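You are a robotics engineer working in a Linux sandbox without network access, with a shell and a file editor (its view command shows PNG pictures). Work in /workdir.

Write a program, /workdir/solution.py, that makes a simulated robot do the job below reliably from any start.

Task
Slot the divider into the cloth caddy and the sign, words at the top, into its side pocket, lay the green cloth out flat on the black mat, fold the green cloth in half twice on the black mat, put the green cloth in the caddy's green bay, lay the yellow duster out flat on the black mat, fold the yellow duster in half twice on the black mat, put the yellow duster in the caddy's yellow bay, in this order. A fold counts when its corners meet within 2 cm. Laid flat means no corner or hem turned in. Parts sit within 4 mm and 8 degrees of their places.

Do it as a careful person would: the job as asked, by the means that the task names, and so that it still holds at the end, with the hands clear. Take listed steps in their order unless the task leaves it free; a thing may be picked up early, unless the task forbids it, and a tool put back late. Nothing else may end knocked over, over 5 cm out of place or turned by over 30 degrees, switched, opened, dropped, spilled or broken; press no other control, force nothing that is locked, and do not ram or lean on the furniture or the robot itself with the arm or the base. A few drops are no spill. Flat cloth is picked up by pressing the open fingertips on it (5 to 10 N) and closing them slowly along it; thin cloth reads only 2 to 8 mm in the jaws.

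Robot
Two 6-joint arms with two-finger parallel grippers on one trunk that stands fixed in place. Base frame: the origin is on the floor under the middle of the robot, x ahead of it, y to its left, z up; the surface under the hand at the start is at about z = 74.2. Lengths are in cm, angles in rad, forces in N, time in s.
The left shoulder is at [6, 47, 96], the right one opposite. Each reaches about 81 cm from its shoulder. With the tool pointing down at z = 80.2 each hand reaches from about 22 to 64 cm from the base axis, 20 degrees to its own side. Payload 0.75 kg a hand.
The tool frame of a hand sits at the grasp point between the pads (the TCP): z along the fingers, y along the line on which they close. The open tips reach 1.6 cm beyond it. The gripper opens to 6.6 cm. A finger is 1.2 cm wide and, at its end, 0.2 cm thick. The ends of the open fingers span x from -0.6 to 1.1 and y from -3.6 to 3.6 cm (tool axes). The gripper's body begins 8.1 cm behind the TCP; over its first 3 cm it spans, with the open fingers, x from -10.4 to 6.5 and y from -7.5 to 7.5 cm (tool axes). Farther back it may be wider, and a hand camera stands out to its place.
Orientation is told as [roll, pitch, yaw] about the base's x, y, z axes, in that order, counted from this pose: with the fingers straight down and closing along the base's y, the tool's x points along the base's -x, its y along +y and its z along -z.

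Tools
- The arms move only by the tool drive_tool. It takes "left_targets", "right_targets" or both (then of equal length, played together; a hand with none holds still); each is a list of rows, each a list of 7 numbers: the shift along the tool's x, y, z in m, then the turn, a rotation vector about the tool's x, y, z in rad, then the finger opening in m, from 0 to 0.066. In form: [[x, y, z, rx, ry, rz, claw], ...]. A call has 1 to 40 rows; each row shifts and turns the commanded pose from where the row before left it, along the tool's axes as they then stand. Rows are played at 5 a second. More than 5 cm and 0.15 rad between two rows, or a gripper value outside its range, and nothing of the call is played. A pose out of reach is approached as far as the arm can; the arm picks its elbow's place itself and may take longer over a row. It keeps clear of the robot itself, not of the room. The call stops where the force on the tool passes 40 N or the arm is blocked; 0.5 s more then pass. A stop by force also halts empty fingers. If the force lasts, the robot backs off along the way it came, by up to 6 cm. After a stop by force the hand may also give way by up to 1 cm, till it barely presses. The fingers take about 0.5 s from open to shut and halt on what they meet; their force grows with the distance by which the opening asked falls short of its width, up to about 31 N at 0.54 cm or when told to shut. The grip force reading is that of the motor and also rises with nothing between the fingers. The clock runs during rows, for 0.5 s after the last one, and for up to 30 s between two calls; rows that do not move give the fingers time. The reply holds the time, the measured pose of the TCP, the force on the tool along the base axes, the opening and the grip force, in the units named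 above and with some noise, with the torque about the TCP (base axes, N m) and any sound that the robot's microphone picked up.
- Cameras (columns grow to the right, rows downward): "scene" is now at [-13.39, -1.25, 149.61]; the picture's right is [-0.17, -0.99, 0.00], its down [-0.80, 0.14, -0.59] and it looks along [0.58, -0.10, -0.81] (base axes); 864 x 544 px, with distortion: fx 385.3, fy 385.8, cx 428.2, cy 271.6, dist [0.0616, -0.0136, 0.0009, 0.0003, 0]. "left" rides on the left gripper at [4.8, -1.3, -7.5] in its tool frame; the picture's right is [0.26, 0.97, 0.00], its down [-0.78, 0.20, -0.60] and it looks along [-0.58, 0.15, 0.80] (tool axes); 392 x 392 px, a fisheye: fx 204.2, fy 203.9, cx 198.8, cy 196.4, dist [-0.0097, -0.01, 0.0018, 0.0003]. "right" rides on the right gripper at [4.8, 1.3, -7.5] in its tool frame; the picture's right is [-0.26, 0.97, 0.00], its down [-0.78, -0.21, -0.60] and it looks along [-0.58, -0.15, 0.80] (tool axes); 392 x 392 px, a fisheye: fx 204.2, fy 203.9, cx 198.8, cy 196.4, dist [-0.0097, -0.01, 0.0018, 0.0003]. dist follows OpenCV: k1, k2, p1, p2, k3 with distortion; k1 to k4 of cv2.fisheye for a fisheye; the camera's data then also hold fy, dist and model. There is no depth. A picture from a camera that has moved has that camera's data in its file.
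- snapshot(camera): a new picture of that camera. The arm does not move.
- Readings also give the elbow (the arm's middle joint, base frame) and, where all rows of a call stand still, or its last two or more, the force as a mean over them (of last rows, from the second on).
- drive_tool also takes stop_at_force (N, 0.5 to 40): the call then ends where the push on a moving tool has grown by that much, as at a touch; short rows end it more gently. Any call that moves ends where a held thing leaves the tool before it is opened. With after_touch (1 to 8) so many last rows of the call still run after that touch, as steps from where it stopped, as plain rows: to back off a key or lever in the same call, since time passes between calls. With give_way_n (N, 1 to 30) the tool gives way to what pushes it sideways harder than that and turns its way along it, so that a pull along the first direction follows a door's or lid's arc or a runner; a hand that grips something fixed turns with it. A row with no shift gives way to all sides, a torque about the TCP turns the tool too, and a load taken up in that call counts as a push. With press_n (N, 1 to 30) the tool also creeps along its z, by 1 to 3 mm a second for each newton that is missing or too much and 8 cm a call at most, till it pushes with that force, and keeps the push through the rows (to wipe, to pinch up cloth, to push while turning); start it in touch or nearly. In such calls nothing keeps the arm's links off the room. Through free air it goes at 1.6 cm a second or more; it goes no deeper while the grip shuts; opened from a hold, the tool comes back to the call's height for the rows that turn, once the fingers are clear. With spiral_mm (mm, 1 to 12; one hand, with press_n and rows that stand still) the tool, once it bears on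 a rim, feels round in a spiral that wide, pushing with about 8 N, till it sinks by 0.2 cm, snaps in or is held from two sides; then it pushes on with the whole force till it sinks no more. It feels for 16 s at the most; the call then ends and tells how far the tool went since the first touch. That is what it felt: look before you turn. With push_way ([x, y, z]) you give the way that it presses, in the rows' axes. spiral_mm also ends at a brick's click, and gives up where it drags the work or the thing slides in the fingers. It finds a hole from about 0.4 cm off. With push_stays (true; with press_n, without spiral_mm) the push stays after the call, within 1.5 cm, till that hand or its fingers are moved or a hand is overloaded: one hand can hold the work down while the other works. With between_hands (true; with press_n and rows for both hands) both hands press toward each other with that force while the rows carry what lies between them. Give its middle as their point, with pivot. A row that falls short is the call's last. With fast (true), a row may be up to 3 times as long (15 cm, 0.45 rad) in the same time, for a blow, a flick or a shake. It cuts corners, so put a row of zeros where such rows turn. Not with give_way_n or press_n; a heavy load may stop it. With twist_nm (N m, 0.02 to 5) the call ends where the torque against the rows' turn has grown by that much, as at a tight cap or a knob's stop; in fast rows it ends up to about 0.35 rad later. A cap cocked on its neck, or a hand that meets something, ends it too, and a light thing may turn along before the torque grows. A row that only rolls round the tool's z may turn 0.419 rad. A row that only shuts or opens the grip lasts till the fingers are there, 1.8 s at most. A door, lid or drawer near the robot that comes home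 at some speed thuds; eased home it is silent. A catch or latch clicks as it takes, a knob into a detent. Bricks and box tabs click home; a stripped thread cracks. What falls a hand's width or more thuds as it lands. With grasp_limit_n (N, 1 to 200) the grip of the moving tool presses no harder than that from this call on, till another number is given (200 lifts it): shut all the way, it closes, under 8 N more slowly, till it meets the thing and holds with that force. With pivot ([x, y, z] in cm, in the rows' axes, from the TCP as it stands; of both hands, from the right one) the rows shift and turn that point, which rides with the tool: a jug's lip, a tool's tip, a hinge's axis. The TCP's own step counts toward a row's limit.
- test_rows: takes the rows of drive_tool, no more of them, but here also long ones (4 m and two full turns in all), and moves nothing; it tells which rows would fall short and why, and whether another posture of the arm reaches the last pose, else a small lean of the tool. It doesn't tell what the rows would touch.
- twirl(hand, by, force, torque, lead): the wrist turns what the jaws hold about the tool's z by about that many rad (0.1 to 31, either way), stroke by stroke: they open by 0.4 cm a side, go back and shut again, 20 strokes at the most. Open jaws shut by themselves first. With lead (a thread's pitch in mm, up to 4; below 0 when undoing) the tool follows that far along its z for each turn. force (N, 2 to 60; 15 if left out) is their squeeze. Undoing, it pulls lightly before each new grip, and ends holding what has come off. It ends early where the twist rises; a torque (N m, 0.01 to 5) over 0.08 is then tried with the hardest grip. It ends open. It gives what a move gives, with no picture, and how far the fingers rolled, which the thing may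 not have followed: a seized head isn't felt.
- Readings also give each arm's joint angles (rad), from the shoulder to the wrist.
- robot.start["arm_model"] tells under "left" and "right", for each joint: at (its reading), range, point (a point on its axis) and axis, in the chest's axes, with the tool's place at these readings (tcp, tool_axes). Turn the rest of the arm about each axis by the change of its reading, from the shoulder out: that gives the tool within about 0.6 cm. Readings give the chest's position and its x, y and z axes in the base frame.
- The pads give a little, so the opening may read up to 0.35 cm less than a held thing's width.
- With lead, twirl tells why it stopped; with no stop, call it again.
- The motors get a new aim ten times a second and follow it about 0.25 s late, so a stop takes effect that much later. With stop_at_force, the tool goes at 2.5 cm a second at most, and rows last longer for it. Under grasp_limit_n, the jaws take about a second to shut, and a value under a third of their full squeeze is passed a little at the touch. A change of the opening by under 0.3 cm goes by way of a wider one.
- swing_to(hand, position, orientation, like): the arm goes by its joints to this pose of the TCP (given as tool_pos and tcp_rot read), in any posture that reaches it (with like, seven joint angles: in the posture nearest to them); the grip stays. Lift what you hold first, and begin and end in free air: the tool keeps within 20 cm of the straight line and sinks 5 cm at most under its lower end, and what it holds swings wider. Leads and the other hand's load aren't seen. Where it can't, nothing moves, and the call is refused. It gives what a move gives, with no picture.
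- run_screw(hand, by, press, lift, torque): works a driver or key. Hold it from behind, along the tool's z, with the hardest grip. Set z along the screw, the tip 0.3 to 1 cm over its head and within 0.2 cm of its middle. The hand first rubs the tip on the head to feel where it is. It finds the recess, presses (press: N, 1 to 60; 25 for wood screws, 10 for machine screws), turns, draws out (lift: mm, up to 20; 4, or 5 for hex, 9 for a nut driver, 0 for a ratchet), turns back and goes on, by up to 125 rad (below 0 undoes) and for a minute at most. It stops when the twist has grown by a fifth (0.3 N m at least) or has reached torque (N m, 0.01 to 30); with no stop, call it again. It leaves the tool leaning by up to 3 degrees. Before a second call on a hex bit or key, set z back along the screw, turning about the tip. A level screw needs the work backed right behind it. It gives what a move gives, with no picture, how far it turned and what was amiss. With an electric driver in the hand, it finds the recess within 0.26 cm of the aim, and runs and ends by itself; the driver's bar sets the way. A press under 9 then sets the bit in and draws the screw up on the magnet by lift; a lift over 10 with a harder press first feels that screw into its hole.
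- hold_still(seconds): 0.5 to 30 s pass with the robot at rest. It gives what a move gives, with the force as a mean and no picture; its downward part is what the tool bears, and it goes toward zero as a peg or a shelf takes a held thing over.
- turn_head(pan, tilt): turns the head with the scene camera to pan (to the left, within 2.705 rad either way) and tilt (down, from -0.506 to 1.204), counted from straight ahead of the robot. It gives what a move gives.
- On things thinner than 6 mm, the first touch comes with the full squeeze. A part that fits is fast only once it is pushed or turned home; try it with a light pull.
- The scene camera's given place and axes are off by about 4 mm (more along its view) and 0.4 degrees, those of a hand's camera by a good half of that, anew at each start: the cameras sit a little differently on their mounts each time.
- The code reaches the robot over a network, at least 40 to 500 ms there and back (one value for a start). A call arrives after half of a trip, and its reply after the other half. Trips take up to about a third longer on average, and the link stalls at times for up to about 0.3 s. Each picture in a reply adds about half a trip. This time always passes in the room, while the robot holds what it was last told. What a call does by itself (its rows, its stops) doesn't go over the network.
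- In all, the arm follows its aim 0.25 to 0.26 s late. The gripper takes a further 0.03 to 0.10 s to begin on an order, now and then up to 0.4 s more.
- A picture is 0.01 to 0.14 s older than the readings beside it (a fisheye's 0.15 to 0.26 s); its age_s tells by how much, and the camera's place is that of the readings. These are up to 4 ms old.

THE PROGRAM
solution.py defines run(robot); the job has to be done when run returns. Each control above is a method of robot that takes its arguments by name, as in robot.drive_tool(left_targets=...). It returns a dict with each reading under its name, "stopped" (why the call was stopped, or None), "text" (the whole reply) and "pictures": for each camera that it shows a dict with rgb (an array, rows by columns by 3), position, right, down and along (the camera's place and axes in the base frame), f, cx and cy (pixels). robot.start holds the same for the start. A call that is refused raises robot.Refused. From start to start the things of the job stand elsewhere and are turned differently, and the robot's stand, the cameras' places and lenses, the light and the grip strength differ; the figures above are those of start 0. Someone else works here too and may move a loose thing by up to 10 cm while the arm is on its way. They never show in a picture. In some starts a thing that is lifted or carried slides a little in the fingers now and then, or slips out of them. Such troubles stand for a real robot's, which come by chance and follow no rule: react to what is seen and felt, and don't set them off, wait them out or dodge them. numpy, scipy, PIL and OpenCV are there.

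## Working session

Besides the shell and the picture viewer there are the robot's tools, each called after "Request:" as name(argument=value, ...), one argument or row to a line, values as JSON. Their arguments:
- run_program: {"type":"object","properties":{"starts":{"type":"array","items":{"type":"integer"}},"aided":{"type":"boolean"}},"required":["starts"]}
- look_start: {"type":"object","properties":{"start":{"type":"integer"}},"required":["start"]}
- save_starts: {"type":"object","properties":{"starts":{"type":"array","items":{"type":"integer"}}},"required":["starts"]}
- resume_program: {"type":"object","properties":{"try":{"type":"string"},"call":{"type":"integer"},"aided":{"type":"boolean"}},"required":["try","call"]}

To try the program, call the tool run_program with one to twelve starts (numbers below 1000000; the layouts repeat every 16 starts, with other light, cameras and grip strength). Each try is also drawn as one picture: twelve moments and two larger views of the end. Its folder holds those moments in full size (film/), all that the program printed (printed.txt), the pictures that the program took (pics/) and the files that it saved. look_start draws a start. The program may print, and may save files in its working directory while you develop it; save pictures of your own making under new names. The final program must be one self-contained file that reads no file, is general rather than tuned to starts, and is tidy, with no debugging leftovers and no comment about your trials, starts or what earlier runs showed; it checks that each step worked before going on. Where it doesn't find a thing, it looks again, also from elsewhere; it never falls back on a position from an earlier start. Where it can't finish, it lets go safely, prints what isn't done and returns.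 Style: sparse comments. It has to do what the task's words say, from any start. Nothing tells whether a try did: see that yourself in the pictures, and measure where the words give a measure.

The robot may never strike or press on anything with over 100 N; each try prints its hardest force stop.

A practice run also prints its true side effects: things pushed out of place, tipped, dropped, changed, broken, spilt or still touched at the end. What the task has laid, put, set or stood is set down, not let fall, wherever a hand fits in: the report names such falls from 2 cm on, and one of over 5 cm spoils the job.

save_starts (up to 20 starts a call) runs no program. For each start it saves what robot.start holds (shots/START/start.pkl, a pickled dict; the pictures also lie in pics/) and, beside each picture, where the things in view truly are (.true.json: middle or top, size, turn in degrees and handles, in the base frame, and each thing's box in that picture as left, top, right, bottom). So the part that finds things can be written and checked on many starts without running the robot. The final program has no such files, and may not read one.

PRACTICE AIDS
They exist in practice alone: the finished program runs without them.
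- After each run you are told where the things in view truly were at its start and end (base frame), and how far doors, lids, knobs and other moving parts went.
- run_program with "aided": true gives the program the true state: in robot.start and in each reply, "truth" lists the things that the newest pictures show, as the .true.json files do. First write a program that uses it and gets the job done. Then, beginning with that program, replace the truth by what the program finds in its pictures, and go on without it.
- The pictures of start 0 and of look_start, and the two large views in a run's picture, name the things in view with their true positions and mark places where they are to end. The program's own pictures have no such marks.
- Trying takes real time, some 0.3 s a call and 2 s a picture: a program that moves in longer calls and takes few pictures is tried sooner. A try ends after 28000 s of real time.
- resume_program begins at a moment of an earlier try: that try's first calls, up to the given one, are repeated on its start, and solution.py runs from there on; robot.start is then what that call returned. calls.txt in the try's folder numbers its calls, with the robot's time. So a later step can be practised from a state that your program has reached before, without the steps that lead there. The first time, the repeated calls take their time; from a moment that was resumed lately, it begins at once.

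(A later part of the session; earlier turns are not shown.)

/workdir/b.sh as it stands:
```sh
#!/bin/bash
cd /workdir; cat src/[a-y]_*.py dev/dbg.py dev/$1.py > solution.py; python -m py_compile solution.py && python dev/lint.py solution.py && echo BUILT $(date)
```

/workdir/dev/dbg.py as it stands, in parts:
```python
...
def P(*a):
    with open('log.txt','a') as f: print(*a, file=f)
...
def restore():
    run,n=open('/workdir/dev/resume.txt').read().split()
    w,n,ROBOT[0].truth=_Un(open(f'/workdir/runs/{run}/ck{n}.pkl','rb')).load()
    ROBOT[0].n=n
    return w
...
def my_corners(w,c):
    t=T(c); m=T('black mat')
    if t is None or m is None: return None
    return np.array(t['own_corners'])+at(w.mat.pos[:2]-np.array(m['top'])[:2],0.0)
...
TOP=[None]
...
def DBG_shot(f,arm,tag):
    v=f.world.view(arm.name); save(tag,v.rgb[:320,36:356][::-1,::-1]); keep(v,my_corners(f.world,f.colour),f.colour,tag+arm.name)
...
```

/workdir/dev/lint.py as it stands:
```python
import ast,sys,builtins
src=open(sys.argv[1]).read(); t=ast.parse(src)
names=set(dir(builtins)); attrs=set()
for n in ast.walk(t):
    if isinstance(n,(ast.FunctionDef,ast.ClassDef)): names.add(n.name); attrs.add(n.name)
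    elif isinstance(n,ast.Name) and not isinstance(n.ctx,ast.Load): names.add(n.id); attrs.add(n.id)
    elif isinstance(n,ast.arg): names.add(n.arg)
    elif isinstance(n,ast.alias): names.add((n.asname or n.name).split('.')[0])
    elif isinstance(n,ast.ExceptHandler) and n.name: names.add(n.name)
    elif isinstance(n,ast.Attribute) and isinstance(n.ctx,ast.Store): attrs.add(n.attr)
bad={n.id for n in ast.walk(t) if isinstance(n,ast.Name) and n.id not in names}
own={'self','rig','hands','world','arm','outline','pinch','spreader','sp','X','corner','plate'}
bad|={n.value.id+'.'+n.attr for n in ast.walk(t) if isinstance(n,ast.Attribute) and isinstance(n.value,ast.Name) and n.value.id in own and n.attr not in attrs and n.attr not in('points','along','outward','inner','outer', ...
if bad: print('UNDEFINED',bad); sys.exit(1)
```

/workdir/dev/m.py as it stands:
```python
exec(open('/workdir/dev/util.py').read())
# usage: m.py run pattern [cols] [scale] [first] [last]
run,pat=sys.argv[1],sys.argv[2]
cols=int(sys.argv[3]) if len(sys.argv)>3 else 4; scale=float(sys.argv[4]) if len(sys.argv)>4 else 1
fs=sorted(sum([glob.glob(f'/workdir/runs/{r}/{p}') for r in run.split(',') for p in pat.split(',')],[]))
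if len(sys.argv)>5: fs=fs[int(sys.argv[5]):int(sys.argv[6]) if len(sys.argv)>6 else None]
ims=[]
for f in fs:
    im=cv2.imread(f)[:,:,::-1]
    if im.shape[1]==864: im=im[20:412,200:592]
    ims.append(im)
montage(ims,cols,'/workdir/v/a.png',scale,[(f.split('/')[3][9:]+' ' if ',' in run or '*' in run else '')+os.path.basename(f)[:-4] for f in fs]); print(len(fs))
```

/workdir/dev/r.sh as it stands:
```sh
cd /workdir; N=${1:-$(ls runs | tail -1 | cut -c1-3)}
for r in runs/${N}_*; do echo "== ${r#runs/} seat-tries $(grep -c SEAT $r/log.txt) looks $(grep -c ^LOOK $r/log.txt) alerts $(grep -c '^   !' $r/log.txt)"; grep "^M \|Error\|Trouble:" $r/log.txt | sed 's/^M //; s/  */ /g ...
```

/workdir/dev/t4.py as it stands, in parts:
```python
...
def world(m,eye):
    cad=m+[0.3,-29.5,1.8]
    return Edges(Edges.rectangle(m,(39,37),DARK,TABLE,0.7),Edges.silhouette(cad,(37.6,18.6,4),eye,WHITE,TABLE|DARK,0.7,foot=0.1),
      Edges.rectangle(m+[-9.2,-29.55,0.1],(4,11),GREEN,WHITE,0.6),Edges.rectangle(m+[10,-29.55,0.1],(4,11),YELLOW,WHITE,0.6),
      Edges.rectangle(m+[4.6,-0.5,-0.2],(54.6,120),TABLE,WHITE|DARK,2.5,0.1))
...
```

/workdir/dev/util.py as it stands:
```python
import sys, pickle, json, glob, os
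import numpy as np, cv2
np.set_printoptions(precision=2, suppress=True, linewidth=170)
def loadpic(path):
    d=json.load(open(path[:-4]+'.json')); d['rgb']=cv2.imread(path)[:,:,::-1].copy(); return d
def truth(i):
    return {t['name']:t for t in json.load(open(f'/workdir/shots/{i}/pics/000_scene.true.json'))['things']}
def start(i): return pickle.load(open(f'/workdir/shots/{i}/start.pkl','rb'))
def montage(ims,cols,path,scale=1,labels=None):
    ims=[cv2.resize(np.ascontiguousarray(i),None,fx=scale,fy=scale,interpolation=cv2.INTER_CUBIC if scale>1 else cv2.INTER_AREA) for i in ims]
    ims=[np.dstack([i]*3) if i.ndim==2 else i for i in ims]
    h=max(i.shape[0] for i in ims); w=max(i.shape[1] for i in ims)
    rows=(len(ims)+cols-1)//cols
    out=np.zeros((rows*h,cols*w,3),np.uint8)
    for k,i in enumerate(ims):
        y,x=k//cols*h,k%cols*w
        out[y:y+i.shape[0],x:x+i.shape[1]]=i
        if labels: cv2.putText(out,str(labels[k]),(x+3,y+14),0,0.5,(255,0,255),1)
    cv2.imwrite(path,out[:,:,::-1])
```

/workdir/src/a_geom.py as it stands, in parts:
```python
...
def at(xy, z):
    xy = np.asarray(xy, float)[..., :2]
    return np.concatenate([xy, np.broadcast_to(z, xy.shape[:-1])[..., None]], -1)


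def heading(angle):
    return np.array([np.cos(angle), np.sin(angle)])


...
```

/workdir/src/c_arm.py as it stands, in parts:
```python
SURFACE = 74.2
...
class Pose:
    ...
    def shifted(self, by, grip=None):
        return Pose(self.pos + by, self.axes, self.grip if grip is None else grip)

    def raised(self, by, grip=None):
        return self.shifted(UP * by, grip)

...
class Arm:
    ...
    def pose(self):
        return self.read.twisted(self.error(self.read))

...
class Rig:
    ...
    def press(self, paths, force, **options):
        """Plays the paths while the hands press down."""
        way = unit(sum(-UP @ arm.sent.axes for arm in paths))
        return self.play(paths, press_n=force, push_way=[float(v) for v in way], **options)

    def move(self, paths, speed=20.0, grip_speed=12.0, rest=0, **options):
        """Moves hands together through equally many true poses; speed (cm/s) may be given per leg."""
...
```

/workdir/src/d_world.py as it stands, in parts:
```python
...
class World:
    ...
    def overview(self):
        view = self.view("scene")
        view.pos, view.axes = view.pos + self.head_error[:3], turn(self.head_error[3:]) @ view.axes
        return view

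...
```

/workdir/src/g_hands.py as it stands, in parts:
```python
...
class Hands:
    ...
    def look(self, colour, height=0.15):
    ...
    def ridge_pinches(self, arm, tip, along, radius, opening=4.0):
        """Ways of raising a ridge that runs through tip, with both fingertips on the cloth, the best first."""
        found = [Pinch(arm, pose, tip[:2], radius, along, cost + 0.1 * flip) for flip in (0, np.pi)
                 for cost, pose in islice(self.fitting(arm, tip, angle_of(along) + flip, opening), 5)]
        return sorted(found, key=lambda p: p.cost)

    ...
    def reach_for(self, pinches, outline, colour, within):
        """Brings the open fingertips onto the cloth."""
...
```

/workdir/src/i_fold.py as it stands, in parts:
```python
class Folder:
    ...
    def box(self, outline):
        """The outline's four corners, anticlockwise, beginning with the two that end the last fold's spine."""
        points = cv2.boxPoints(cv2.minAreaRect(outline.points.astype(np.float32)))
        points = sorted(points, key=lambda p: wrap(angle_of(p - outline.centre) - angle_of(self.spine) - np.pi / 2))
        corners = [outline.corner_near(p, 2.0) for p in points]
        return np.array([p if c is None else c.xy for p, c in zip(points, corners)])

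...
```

```bash
cd /workdir; bash dev/r.sh | sed 's/ box .*//' | cut -c1-130; grep -h "MISHAP" runs/034*/log.txt | sed 's/M MISHAP [0-9]*//' | cut -c1-70 | sort | uniq -c
```

```text
== 034_start50 seat-tries 2 looks 27 alerts 5
g flat 159 t269 open 0.98 sides [26.9 27.4 27.7 27.2] z [0.3 1.1 0.3 0.3]
g f1 176 t299 WORST 0.9 [-0.7 -0.1 0.5] [-0.4 0.1 0.6]
g f2 196 t333 XY 4.9 3d 4.9 [-2. -3.7 0.2] [0.1 0.7 0.5] [-1. 0. 1.]
MISHAP 198 the cloth is out of reach
<run_path>.Trouble: it could not be laid out flat
== 034_start51 seat-tries 4 looks 21 alerts 1
g flat 134 t230 open 0.98 sides [27.6 27.6 26.8 26.3] z [0.7 0.5 1.7 0.3]
g f1 153 t260 WORST 2.1 [-1.7 -0.6 1.] [-0.6 -0.3 0.6]
g f2 175 t296 XY 11.8 3d 12.1 [-0.1 10.8 0.3] [7.8 2.4 2.] [7.7 1.9 2.8]
MISHAP 179 the cloth is not where it was seen
g flat 269 t494 open 1.00 sides [27.4 27.8 27.6 26.7] z [0.3 0.8 0.5 0.3]
g f1 288 t524 WORST 1.3 [-0.4 0.2 0.6] [-0.6 0.3 1.1]
g f2 310 t560 XY 2.4 3d 2.5 [-1.3 1. 0.4] [-1.5 1. 1.2] [-0.6 -1.2 1.3]
MISHAP 314 the cloth is not where it was seen
g flat 361 t662 open 1.00 sides [27.3 27.9 27.2 27.4] z [0.3 1. 0.4 1.2]
g f1 379 t691 WORST 1.6 [-0.2 -0.4 1.5] [-0.5 0.1 0.8]
g f2 401 t727 XY 22.6 3d 22.6 [21. -8.4 0.7] [11.3 -14.8 0.7] [9.5 -14.5 1.3]
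MISHAP 405 the cloth is not where it was seen
== 034_start52 seat-tries 2 looks 20 alerts 2
<run_path>.Trouble: it could not be laid out flat
== 034_start53 seat-tries 2 looks 34 alerts 2
g flat 152 t248 open 1.00 sides [27.8 27.3 27.2 27.5] z [0.3 1. 0.7 0.3]
g f1 171 t279 WORST 2.2 [-0.2 0.9 0.7] [-1.4 1.2 1.2]
g f2 191 t312 XY 26.0 3d 26.0 [13.2 -3.5 0.1] [5.5 21.3 0.3] [0.4 -1.4 1.]
MISHAP 203 the cloth slipped
g flat 265 t448 open 1.00 sides [27.7 27.2 27.2 27.4] z [1. 0.5 0.7 0.4]
g f1 284 t477 WORST 1.2 [-0.3 0.2 0.9] [-0.9 0.3 0.8]
g f2 302 t509 XY 2.5 3d 3.1 [-0.9 0.8 0.4] [-1.3 0.7 0.9] [-0.3 -1.6 2.2]
g stow 322 t540 XY 18.1 3d 18.4 [8.2 7.5 1.7] [7.8 7.5 4.1] [-3.1 -6.7 4.5]
<run_path>.Trouble: it could not be laid out flat
== 034_start54 seat-tries 2 looks 53 alerts 5
g flat 314 t555 open 1.00 sides [27.3 27.7 27.9 27.7] z [0.3 0.5 0.4 0.8]
g f1 331 t583 WORST 1.2 [-0.4 -0.1 0.5] [-0.4 0.4 1.1]
g f2 353 t617 XY 3.5 3d 3.5 [0. -1.1 0.] [-0.7 -3.4 0.] [-1.6 -0.9 0.8]
g stow 371 t646 XY 2.9 3d 3.0 [0.8 2. 0.] [0.7 2.8 0.2] [0.2 2.7 1.2]
y flat 528 t955 open 0.99 sides [27.1 27.4 26.5 27.5] z [0.3 1.2 0.2 1.1]
y f1 547 t986 WORST 3.9 [-2.8 -2.6 0.6] [0.3 -1.8 0.2]
y f2 569 t1021 XY 16.6 3d 16.6 [7.4 -8.3 0.] [9.1 8.2 0.3] [-0.8 0.5 1.]
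MISHAP 579 the cloth slipped
<run_path>.Trouble: it could not be laid out flat
== 034_start55 seat-tries 2 looks 45 alerts 3
g flat 122 t195 open 1.00 sides [26.7 27.4 27.6 27.4] z [0.8 0.7 0.6 0.3]
g f1 141 t226 WORST 1.2 [-0.8 -0.6 0.3] [-0.3 -0.5 1.]
g f2 161 t259 XY 3.4 3d 3.5 [-1.9 1.1 0.3] [-2.8 1.9 0.7] [-1.8 1. 1.3]
MISHAP 165 the cloth is not where it was seen
g flat 311 t539 open 1.00 sides [27.7 27.4 27.1 27.7] z [0.3 1. 0.3 0.4]
g f1 328 t567 WORST 1.2 [-0.8 -0.3 0.5] [-0.2 0. 1.2]
g f2 347 t599 XY 4.4 3d 4.4 [-3.5 0.3 0.] [-0.7 -3.1 0.2] [-0.8 0.7 0.3]
MISHAP 351 the cloth is not where it was seen
g flat 440 t775 open 0.99 sides [27.8 27.5 26.9 27.1] z [0.3 0.6 0.6 0.3]
g f1 457 t803 WORST 1.1 [-0.5 0.2 0.9] [-0.5 0.3 0.9]
g f2 475 t834 XY 2.6 3d 2.9 [-0.9 0.7 0.5] [-1.3 0.6 1.] [-0.2 -1.8 1.7]
g stow 492 t863 XY 3.3 3d 5.3 [0.2 0.9 0.7] [-0.1 1.3 1.9] [-1. -1.9 4.9]
y flat 548 t973 open 0.98 sides [25.6 27.3 27. 27.1] z [0.1 0.7 0.1 0.3]
y f1 567 t1004 WORST 0.9 [0.1 -0.5 0.8] [0.2 -0.2 0.1]
y f2 587 t1037 XY 16.1 3d 16.2 [8.2 -13.9 0.3] [4.2 -9.8 0.6] [8.2 -13.9 1.6]
MISHAP 599 the cloth slipped
y flat 665 t1175 open 0.98 sides [27. 27.2 26.9 26.8] z [0.4 0.1 0.6 0.1]
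y f1 684 t1206 WORST 1.6 [-0.2 -1.6 0.3] [0.2 -0.6 0.2]
y f2 705 t1241 XY 20.1 3d 20.1 [9. -12.4 0.2] [18.6 -7.7 0.3] [9.2 -10.3 0.6]
y stow 725 t1270 XY 14.6 3d 14.6 [-10.1 4.6 0.] [-8.3 -9.6 0.2] [-9.6 -10. 0.4]
== 034_start56 seat-tries 4 looks 34 alerts 20
g flat 298 t520 open 1.00 sides [27. 27.1 27.5 27.5] z [0.3 1.2 0.7 0.3]
g f1 317 t553 WORST 1.8 [-1.6 -0.7 0.5] [-0.3 -0.5 0.4]
g f2 339 t589 XY 15.7 3d 15.7 [-3. -15.4 0.] [-10.1 -9. 0.4] [-11.6 -6.7 2.4]
g stow 361 t628 XY 20.2 3d 20.4 [-6.5 -7.8 0.] [-11. -16.9 3.2] [-5.2 -17.3 3.7]
<run_path>.Trouble: it could not be laid out flat
== 034_start57 seat-tries 2 looks 52 alerts 6
g flat 292 t574 open 1.00 sides [27. 27. 27.5 27.9] z [0.4 0.9 0.3 0.3]
g f1 311 t609 WORST 1.2 [-0.3 0.3 0.6] [-0.6 0.6 0.8]
g f2 332 t648 XY 2.8 3d 2.9 [-1.2 0. 0.] [-0.9 -2.6 1.] [-1.6 -0.7 1.1]
MISHAP 336 the cloth is not where it was seen
g flat 506 t1006 open 1.00 sides [27.2 27.8 27.4 26.6] z [0.5 0.9 0.6 1.4]
g f1 524 t1039 WORST 1.4 [-0.4 0.2 0.8] [-0.5 0.4 1.2]
g f2 544 t1077 XY 2.3 3d 2.8 [-0.5 -0.1 0.5] [-1.1 0. 0.8] [-0.2 -2.1 1.9]
g stow 562 t1110 XY 3.0 3d 4.9 [-0.1 0.7 0.5] [-0.5 1.1 0.8] [-1.2 -1.8 4.4]
<run_path>.Trouble: it could not be laid out flat
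== 034_start58 seat-tries 2 looks 27 alerts 0
g flat 135 t214 open 1.00 sides [27.7 27.7 27.3 27.] z [0.3 0.3 0.3 0.9]
g f1 151 t240 WORST 0.8 [-0.4 0. 0.7] [-0.5 0.3 0.6]
g f2 171 t272 XY 3.1 3d 3.1 [-1. -2.2 0.] [-0.1 0.8 0.1] [-2. -0.2 1.3]
g stow 190 t301 XY 2.5 3d 2.5 [-0.8 -1.8 0.1] [0. 0.6 0.2] [-0.8 -0.2 1.7]
<run_path>.Trouble: it could not be laid out flat
== 034_start59 seat-tries 2 looks 26 alerts 0
g flat 116 t182 open 1.00 sides [27.3 27.4 27.6 27.4] z [0.8 1.5 0.3 0.9]
g f1 134 t211 WORST 1.3 [-0.6 -0.5 1.1] [-0.3 0. 1.1]
g f2 153 t242 XY 3.1 3d 3.3 [-1.6 1.7 0.8] [-2.1 2.3 1.1] [-1.6 1.4 2.2]
g stow 172 t272 XY 2.2 3d 2.6 [1. 1.8 0.8] [1. 2. 1.4] [0.7 0.9 2.3]
<run_path>.Trouble: it could not be laid out flat
== 034_start60 seat-tries 2 looks 18 alerts 1
g flat 161 t301 open 1.00 sides [27.8 27.5 26.6 27.6] z [0.6 1.2 0.3 1.1]
g f1 179 t330 WORST 1.3 [-0.5 -0.1 0.8] [-0.3 0.1 1.3]
g f2 201 t365 XY 3.3 3d 3.4 [0.8 -0.6 0.] [-0.8 -2.5 0.] [-2.5 -0.9 0.8]
g stow 218 t394 XY 3.7 3d 3.9 [1.7 1.7 0.] [1.2 2. 0.4] [-1.6 0. 1.2]
y flat 311 t592 open 0.96 sides [25.9 26.9 26.1 26.7] z [1.3 0.1 0.1 1.]
y f1 329 t632 WORST 1.9 [-0.3 1.1 0.9] [-0.5 1.8 0.4]
y f2 351 t666 XY 12.7 3d 12.7 [1.8 12.6 0.] [-8.8 8.4 0.2] [-7.9 5.9 0.8]
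y stow 369 t697 XY 14.4 3d 14.8 [1.9 -2. 0.9] [14.2 2.3 3.3] [12.4 2.5 6.2]
== 034_start61 seat-tries 2 looks 59 alerts 3
g flat 155 t283 open 0.99 sides [27.9 27.5 26.6 27.7] z [0.5 0.3 0.3 0.4]
g f1 173 t314 WORST 0.9 [-0.5 0. 0.6] [-0.6 0.1 0.7]
g f2 194 t351 XY 2.3 3d 2.6 [-1. 0.5 0.4] [-1.4 0.1 1.1] [-0.5 -1.7 1.7]
MISHAP 198 the cloth is not where it was seen
g flat 260 t491 open 1.00 sides [27.9 27.3 26.8 27.3] z [0.3 0.4 0.8 0.5]
g f1 277 t521 WORST 1.1 [-0.3 -0.1 1.1] [-0.8 0.2 0.5]
g f2 298 t558 XY 3.0 3d 3.3 [-0.9 1. 0.3] [-1.2 0.3 0.8] [0.1 -1.8 1.8]
g stow 316 t589 XY 3.4 3d 5.3 [0.5 0.9 0.4] [0. 1.4 1.4] [-0.3 -2. 4.8]
y flat 392 t748 open 0.98 sides [25.7 26.9 27.6 26.9] z [0.1 0.9 0.1 1.]
y f1 411 t780 WORST 2.1 [-1.3 -0.6 0.9] [-2.1 -0.3 0.3]
y f2 430 t816 XY 21.1 3d 21.1 [9.9 3.4 0.] [0. -0.6 0.7] [-7.2 15.7 1.4]
MISHAP 440 the cloth slipped
y flat 627 t1207 open 0.95 sides [26.2 26.1 26.1 27.1] z [0.6 1.1 0.1 0.2]
y f1 644 t1242 WORST 1.8 [-0.9 -1.5 0.2] [0.2 -1.2 0.8]
y f2 666 t1280 XY 20.5 3d 20.5 [10.5 5.3 0.] [1.7 4.6 0.5] [-6.9 16.2 0.8]
MISHAP 668 the cloth is out of reach
<run_path>.Trouble: it could not be laid out flat
      5    MISHAP stopped in row 1 (left hand): the arm was blocked (hand on t
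      1    MISHAP stopped in row 15 (right hand): the force on the tool passed
      2    MISHAP stopped in row 17 (left hand): the force on the tool passed 
      1    MISHAP stopped in row 2 (left hand): the arm was blocked (arm near 
      1    MISHAP stopped in row 3 (left hand): the force on the tool passed i
     21    MISHAP the cloth is not where it was seen
     23    MISHAP the cloth slipped
      7  the cloth is not where it was seen
      2  the cloth is out of reach
      4  the cloth slipped
```

```bash
cd /workdir && python - <<'E'
exec(open('/workdir/dev/util.py').read())
ims=[];lab=[]
for r,a,b in (('034_start58',150,190),('034_start61',172,197),('034_start61',410,432),('034_start60',328,353),('034_start53',170,193)):
    fs=[f for f in sorted(glob.glob(f'/workdir/runs/{r}/d*.png')) if a<=int(os.path.basename(f)[1:4])<=b and 'aim' not in f and 'peekf1right' not in f][:8]
    for f in fs+[None]*(8-len(fs)):
        ims.append(np.zeros((320,320,3),np.uint8) if f is None else cv2.imread(f)[:,:,::-1]); lab.append('' if f is None else r[-2:]+os.path.basename(f)[:4]+f.split('_')[-1][:-4])
montage(ims,8,'/workdir/v/a.png',0.75,lab)
E
```

```text
(no output)
```

View /workdir/v/a.png

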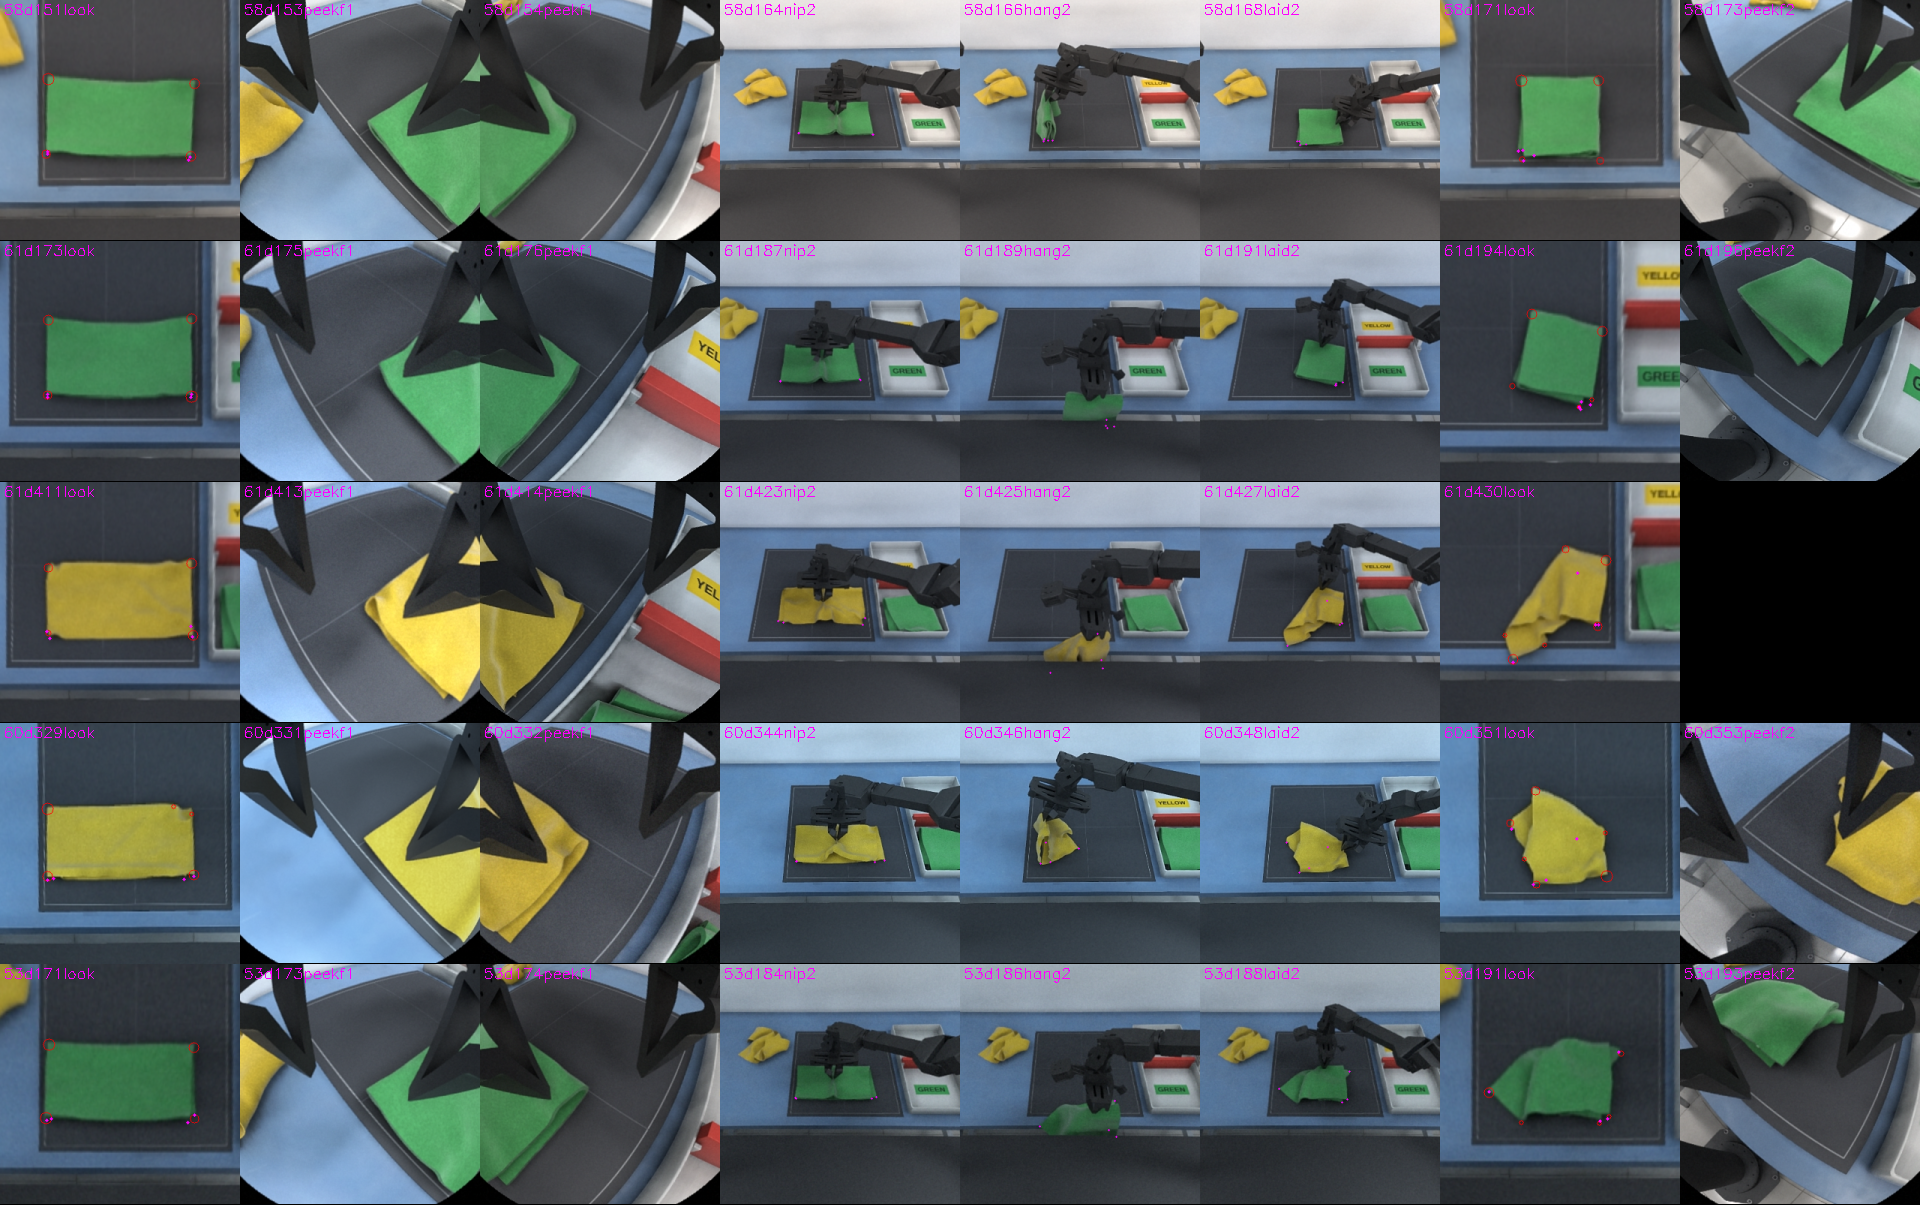

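```bash
cd /workdir && python - <<'E'
exec(open('/workdir/dev/util.py').read())
for r in sorted(glob.glob('/workdir/runs/034_*')):
    if not os.path.exists(r+'/rec.jsonl'): continue
    R=[json.loads(l) for l in open(r+'/rec.jsonl')]
    for a,b in zip(R,R[1:]):
        if b['tag']=='nip2' and a['c'] and b['c']:
            c0,c1=np.array(a['c']),np.array(b['c']); o=np.lexsort((c0[:,2],c0[:,1]<c0[:,1].mean()))
            print(r[-2:],b['colour'],b['w'][1],'dy (Lb,Lt,Rb,Rt)',np.round((c1-c0)[o,1],1),'dx',np.round((c1-c0)[o,0],1))
E
```

```text
50 g 0.83 dy (Lb,Lt,Rb,Rt) [-1.4 -1.4  1.6  2.1] dx [ 0.2  0.3 -0.4 -0.5]
51 g 0.4 dy (Lb,Lt,Rb,Rt) [-0.4 -1.1  0.8  0.7] dx [0.  0.1 0.2 0.3]
51 g 0.86 dy (Lb,Lt,Rb,Rt) [-0.9 -0.9  1.5  1.4] dx [0.3 0.4 0.4 0.4]
51 g 0.42 dy (Lb,Lt,Rb,Rt) [-0.7 -1.2  1.5  2.2] dx [ 0.1  0.1 -0.2 -0.2]
53 g 0.46 dy (Lb,Lt,Rb,Rt) [-0.2 -0.9  0.5  1.2] dx [0.  0.1 0.  0.2]
53 g 0.84 dy (Lb,Lt,Rb,Rt) [-0.9 -1.   0.7  0.7] dx [0.5 0.5 0.6 0.7]
54 g 0.84 dy (Lb,Lt,Rb,Rt) [-1.2 -1.2  1.4  1.4] dx [0.  0.  0.2 0.2]
54 y 0.24 dy (Lb,Lt,Rb,Rt) [-0.1 -1.3  0.6  2.6] dx [ 0.  -0.1  0.1 -1. ]
55 g 0.75 dy (Lb,Lt,Rb,Rt) [-2.  -2.1  1.4  1.5] dx [-0.8 -0.8 -0.1 -0.2]
55 g 0.85 dy (Lb,Lt,Rb,Rt) [-0.7 -1.2  1.7  1.7] dx [0.  0.  0.6 0.6]
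55 g 0.85 dy (Lb,Lt,Rb,Rt) [-1.3 -1.3  0.8  0.8] dx [0.  0.1 0.3 0.4]
55 y 0.2 dy (Lb,Lt,Rb,Rt) [ 0.2 -1.1  2.   2. ] dx [0.8 0.6 0.2 0.2]
55 y 0.2 dy (Lb,Lt,Rb,Rt) [ 0.  -1.2  1.2  2. ] dx [ 0.1 -0.1  0.2  0.1]
56 g 0.36 dy (Lb,Lt,Rb,Rt) [-0.3 -0.7  0.7  0.8] dx [0.1 0.  0.2 0.2]
57 g 0.81 dy (Lb,Lt,Rb,Rt) [-1.1 -1.2  1.6  1.6] dx [0.2 0.3 0.5 0.8]
57 g 0.84 dy (Lb,Lt,Rb,Rt) [-0.9 -0.9  0.6  0.6] dx [0.3 0.3 0.9 1.2]
58 g 0.82 dy (Lb,Lt,Rb,Rt) [-1.2 -1.2  0.9  0.9] dx [0.1 0.1 0.6 0.6]
59 g 0.84 dy (Lb,Lt,Rb,Rt) [-1.2 -1.1  1.2  1.1] dx [0.2 0.3 0.2 0.1]
60 g 0.76 dy (Lb,Lt,Rb,Rt) [-1.  -0.9  1.1  1. ] dx [0.6 0.6 0.4 0.5]
60 y 0.2 dy (Lb,Lt,Rb,Rt) [-0.7 -1.7  0.4  1.7] dx [ 0.4  0.   0.2 -0.1]
61 g 0.86 dy (Lb,Lt,Rb,Rt) [-1.5 -1.6  1.7  1.9] dx [0.2 0.2 0.6 1. ]
61 g 0.86 dy (Lb,Lt,Rb,Rt) [-0.7 -0.7  1.4  1.4] dx [0.  0.  0.2 0.3]
61 y 0.22 dy (Lb,Lt,Rb,Rt) [-0.3 -1.5  0.6  1.7] dx [ 0.1  0.3  0.1 -0.3]
61 y 0.22 dy (Lb,Lt,Rb,Rt) [-0.1 -1.5  0.7  2.2] dx [ 0.1 -0.1 -0.2 -1. ]
```

```bash
cd /workdir && python dev/m.py 034_start58,034_start59 'd*look.png' 12 0.5
```

```text
53
```

View /workdir/v/a.png

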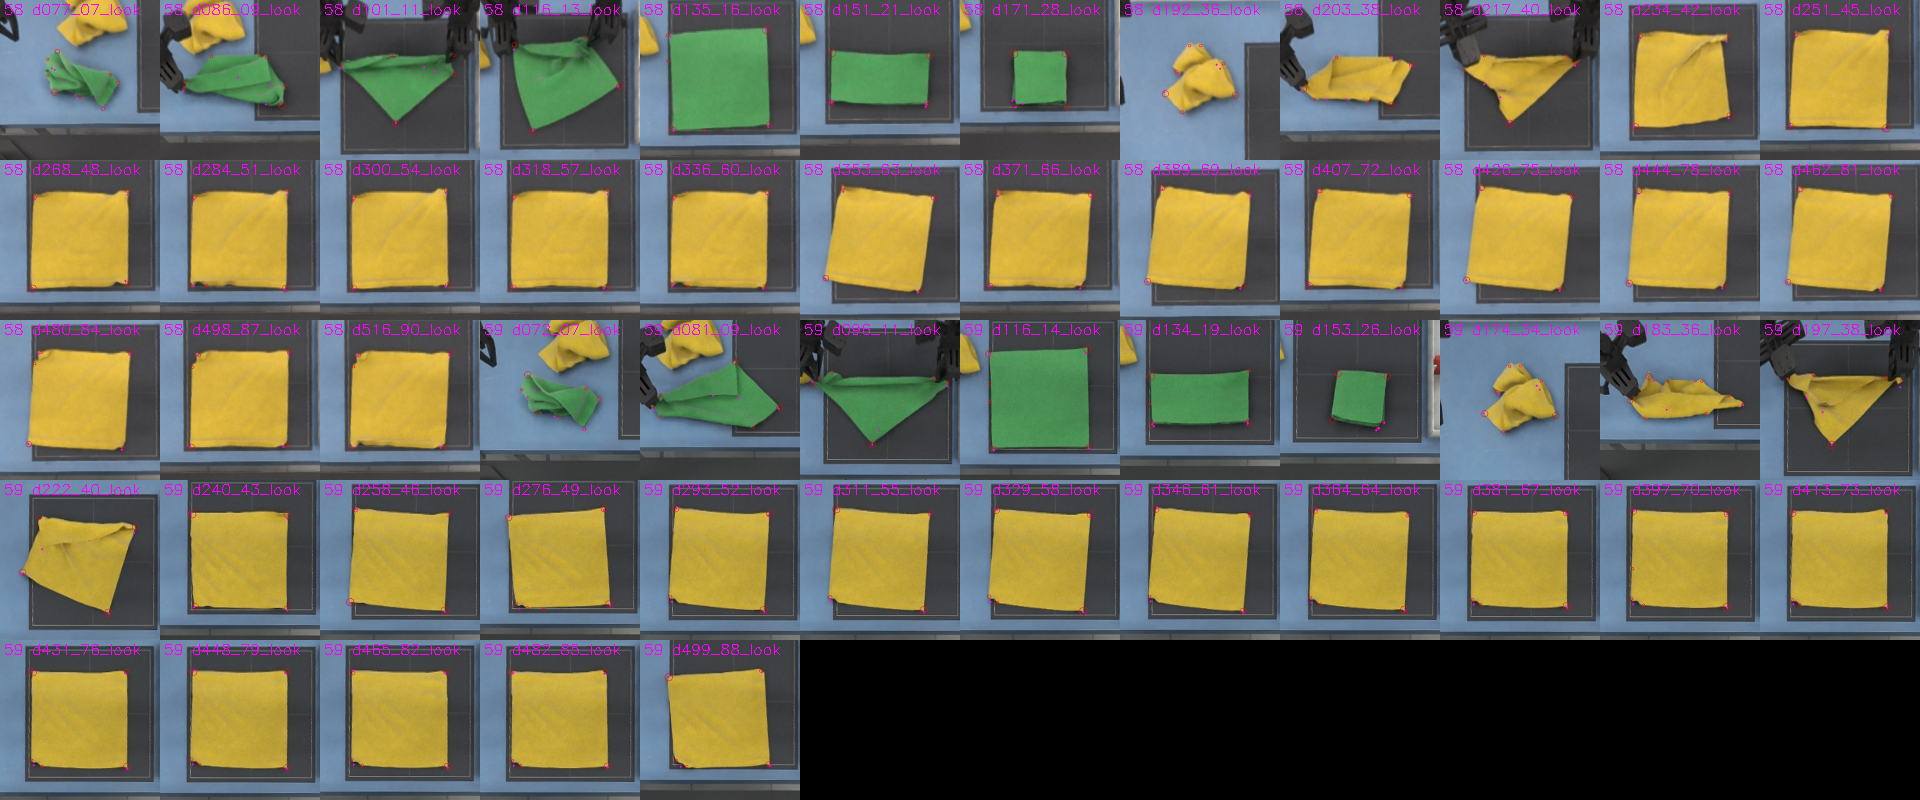

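```bash
cd /workdir && grep "^LOOK\|spread\|^     \[" runs/034_start59/log.txt | sed -n '22,46p' | cut -c1-190; python - <<'E'
exec(open('/workdir/dev/util.py').read())
ims=[];lab=[]
for r,a,b in (('034_start59',238,300),('034_start58',250,310)):
    fs=[f for f in sorted(glob.glob(f'/workdir/runs/{r}/d*.png')) if a<=int(os.path.basename(f)[1:4])<=b][:12]
    for f in fs+[None]*(12-len(fs)):
        im=np.zeros((320,320,3),np.uint8) if f is None else cv2.imread(f)[:,:,::-1]
        ims.append(im[::-1,::-1] if f and 'aim' in f else im); lab.append('' if f is None else r[-2:]+os.path.basename(f)[:4]+f.split('_')[-1][:-4])
montage(ims,6,'/workdir/v/a.png',1,lab)
E
```

```text
   spread 26.4 hem True leading [ 0.99 -1.  ] middle -4.953752623630713
LOOK 222 t 373.5 wall 759 held [] area 0.75 (0.74, [[32.9, -10.9, 74.3], [44.0, 14.2, 75.1], [51.4, 8.1, 74.5], [56.2, -18.3, 75.2]])
     [((33.6, -12.2), 88, 0.95), ((58.3, -20.1), 86, 0.77), ((60.9, 7.6), 85, 0.27), ((45.3, 12.4), 103, 0.68)]
   spread 25.4 hem True leading [-1. -1.] middle -4.953752623630713
LOOK 240 t 407.4 wall 822 held [] area 0.96 (0.97, [[29.4, -16.6, 74.3], [30.3, 10.0, 74.3], [57.2, 10.9, 74.3], [55.7, -16.6, 75.8]])
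     [((30.4, -17.8), 91, 0.45), ((57.4, -18.1), 94, 0.73), ((57.5, 9.3), 94, 0.89), ((30.8, 8.4), 93, 0.69)]
   spread 25.6 hem True leading [1. 1.] middle -4.953752623630713
LOOK 258 t 441.2 wall 890 held [] area 0.95 (0.98, [[30.5, -14.8, 74.3], [33.1, 12.6, 74.3], [60.0, 10.8, 74.6], [58.0, -15.8, 74.9]])
     [((31.2, -16.1), 91, 0.88), ((59.6, -17.4), 70, 0.23), ((60.3, 9.6), 86, 0.43), ((33.6, 11.0), 93, 0.89)]
   spread 25.6 hem True leading [-1. -1.] middle -4.953752623630713
LOOK 276 t 484.9 wall 985 held [] area 0.95 (0.98, [[30.5, -17.2, 74.3], [29.5, 9.0, 75.5], [55.9, 12.1, 74.5], [57.8, -15.3, 74.9]])
     [((31.3, -18.3), 95, 0.86), ((58.8, -16.7), 82, 0.83), ((56.1, 10.6), 96, 0.82), ((31.5, 8.5), 123, 0.07), ((30.2, 5.4), 171, 0.0), ((29.8, 0.6), 164, 0.0)]
   spread 24.7 hem True leading [1. 1.] middle -4.953752623630713
LOOK 293 t 517.7 wall 1042 held [] area 0.96 (0.98, [[30.7, -15.4, 74.3], [33.5, 11.2, 75.5], [60.4, 9.8, 74.5], [58.4, -16.6, 74.8]])
     [((59.3, -18.3), 84, 0.7), ((60.6, 8.7), 86, 0.67), ((35.2, 10.2), 119, 0.18), ((31.5, -16.7), 97, 0.89)]
   spread 24.8 hem True leading [1. 1.] middle -4.953752623630713
LOOK 311 t 551.6 wall 1099 held [] area 0.95 (0.98, [[30.6, -14.1, 74.3], [33.6, 12.6, 75.5], [60.2, 10.9, 74.3], [58.3, -15.7, 74.7]])
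     [((31.5, -15.4), 94, 0.91), ((59.5, -17.2), 74, 0.36), ((60.5, 9.7), 95, 0.85), ((35.2, 11.5), 119, 0.18)]
   spread 24.1 hem True leading [1. 1.] middle -4.953752623630713
LOOK 329 t 585.1 wall 1151 held [] area 0.96 (0.99, [[30.3, -14.6, 74.3], [33.3, 12.0, 75.5], [59.8, 10.2, 74.4], [58.0, -16.5, 74.6]])
     [((31.1, -15.9), 93, 0.86), ((58.8, -18.1), 84, 0.8), ((60.2, 9.1), 93, 0.8), ((35.2, 11.1), 117, 0.2), ((33.5, 8.6), 153, 0.0)]
   spread 23.7 hem True leading [1. 1.] middle -4.953752623630713
LOOK 346 t 617.9 wall 1209 held [] area 0.96 (0.99, [[30.2, -15.3, 74.3], [33.4, 11.3, 75.5], [60.1, 9.5, 74.4], [57.7, -17.2, 74.3]])
     [((31.1, -16.6), 97, 0.61), ((58.8, -18.9), 83, 0.45), ((60.3, 8.4), 91, 0.8), ((35.1, 10.3), 119, 0.16)]
   spread 23.7 hem True leading [1. 1.] middle -4.953752623630713
```

View /workdir/v/a.png

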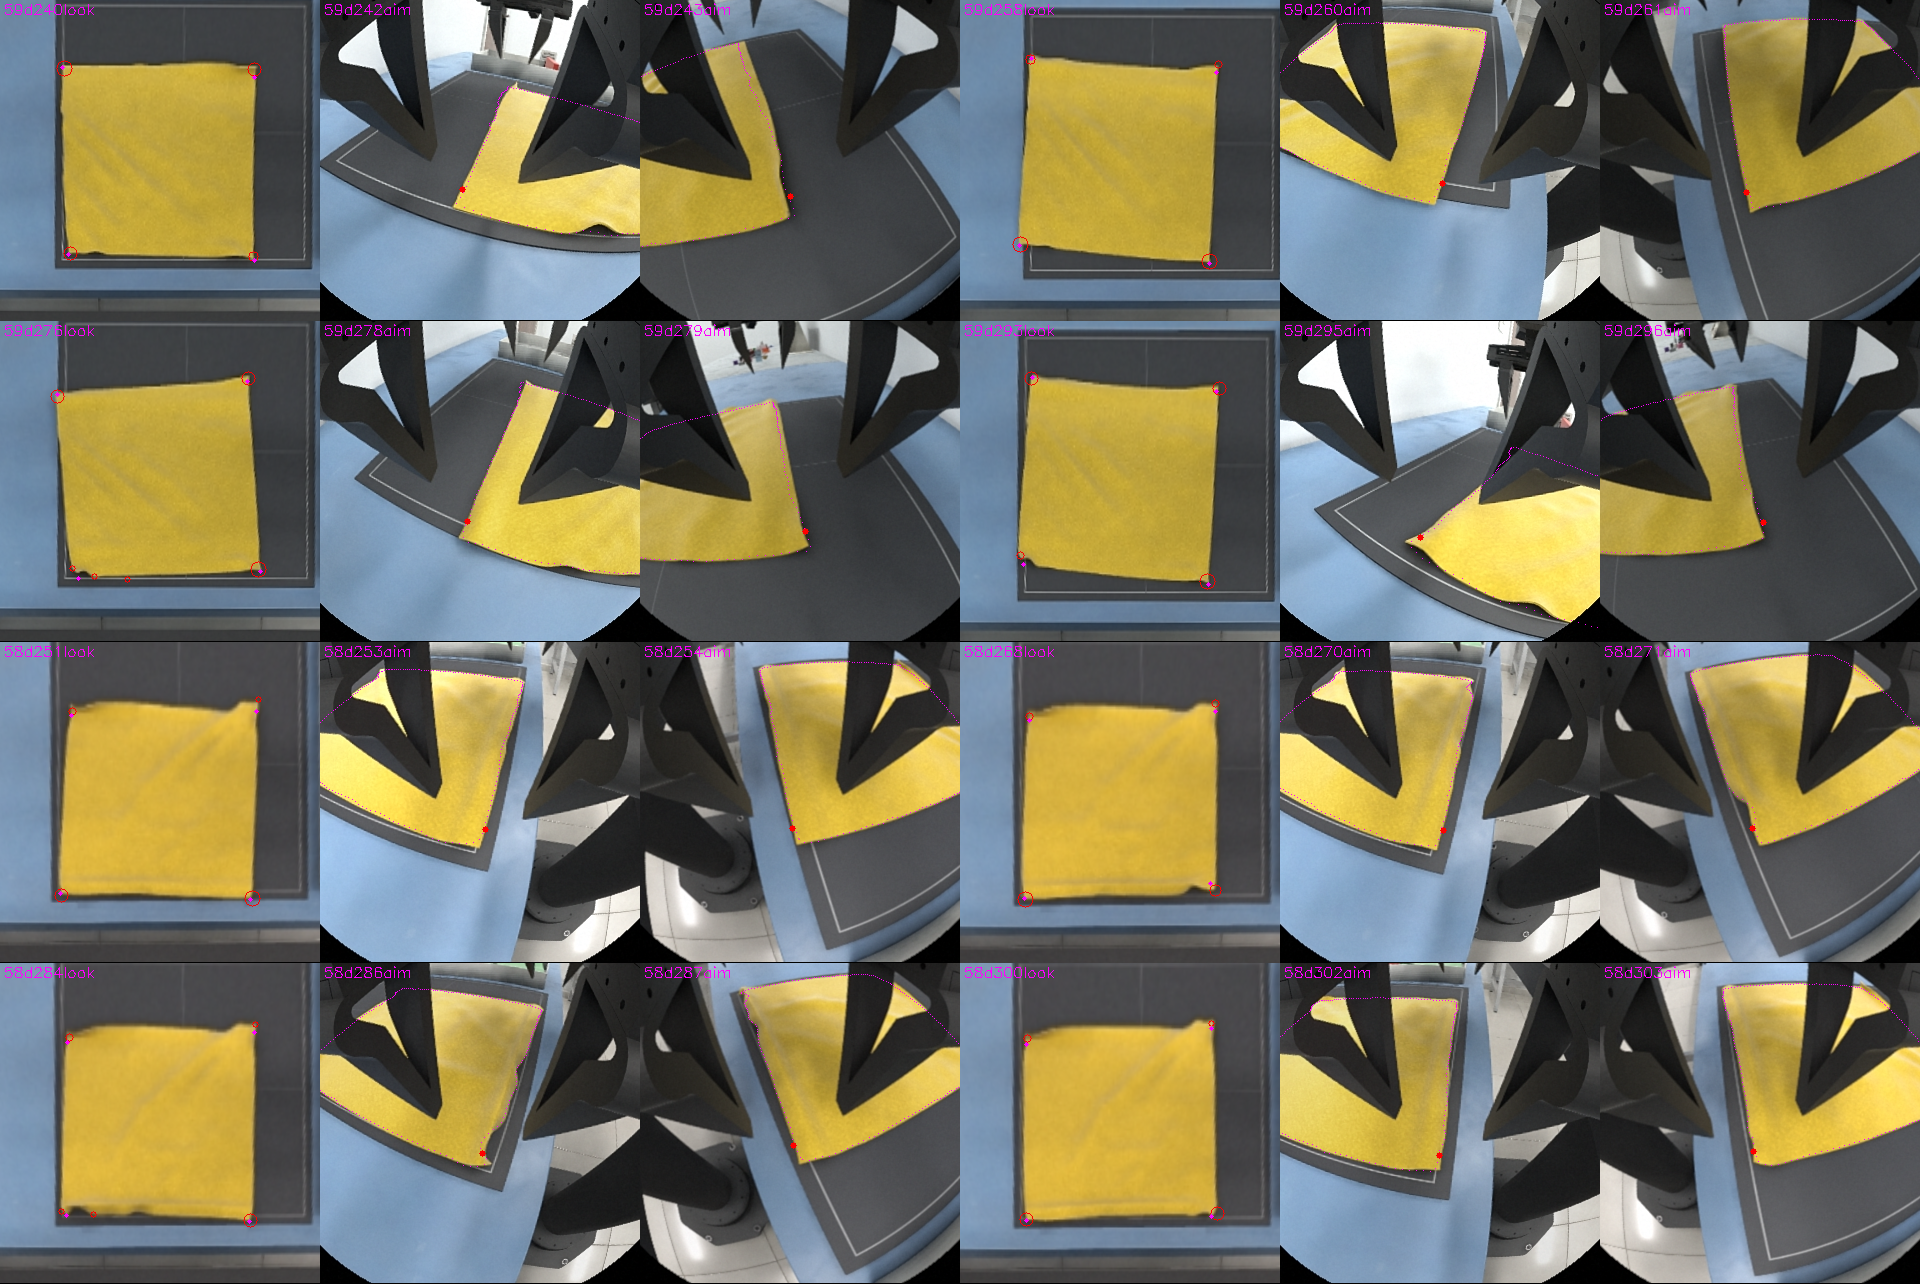

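```bash
cd /workdir && echo "034_start60 329" > dev/resume.txt && ls runs/034_start60/ck32* && cat > dev/p_e.py <<'E'
@guarded
def run(robot):
    f=restore(); TOP[0]=f; h=f.hands; rig=f.rig; L,R=rig.arms
    o=h.look(f.colour,0.3); cs=f.box(o); mid=cs.mean(0)
    for force,g,rows,dy in ((12,4.0,9,0),(22,4.0,9,1),(3,4.0,9,-1),(12,4.0,2,0)):
        f.world.overview(); c0=my_corners(f.world,f.colour)
        p=h.ridge_pinches(R,at(mid+[0,dy],SURFACE+.15),heading(0),0,g)[0]
        h.reach_for([p],o,f.colour,0.2)
        aim=R.aim
        rig.press({R:[aim.shifted(aim.axes[:,0]*.012*(k%2),x) for k,x in enumerate(np.r_[[g]*(4+force//3),np.linspace(g,0,rows+1)[1:],0,0,0,0])]},force)
        f.world.overview(); c1=my_corners(f.world,f.colour); o_=np.lexsort((c0[:,2],c0[:,1]<c0[:,1].mean()))
        P('NIP',force,rows,R.width,R.force,np.round((c1-c0)[o_,1],1)); DBG_shot(f,R,'nip')
        aim=R.aim
        rig.press({R:[aim.shifted(aim.axes[:,0]*.012*(k%2),x) for k,x in enumerate(np.r_[np.linspace(0,g,rows+1)[1:],g,g])]},force)
        rig.move({R:R.pose.raised(4,g)},8); DBG_shot(f,R,'open')
E
./b.sh p_e
```

```text
runs/034_start60/ck329.pkl
BUILT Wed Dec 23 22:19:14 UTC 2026
```

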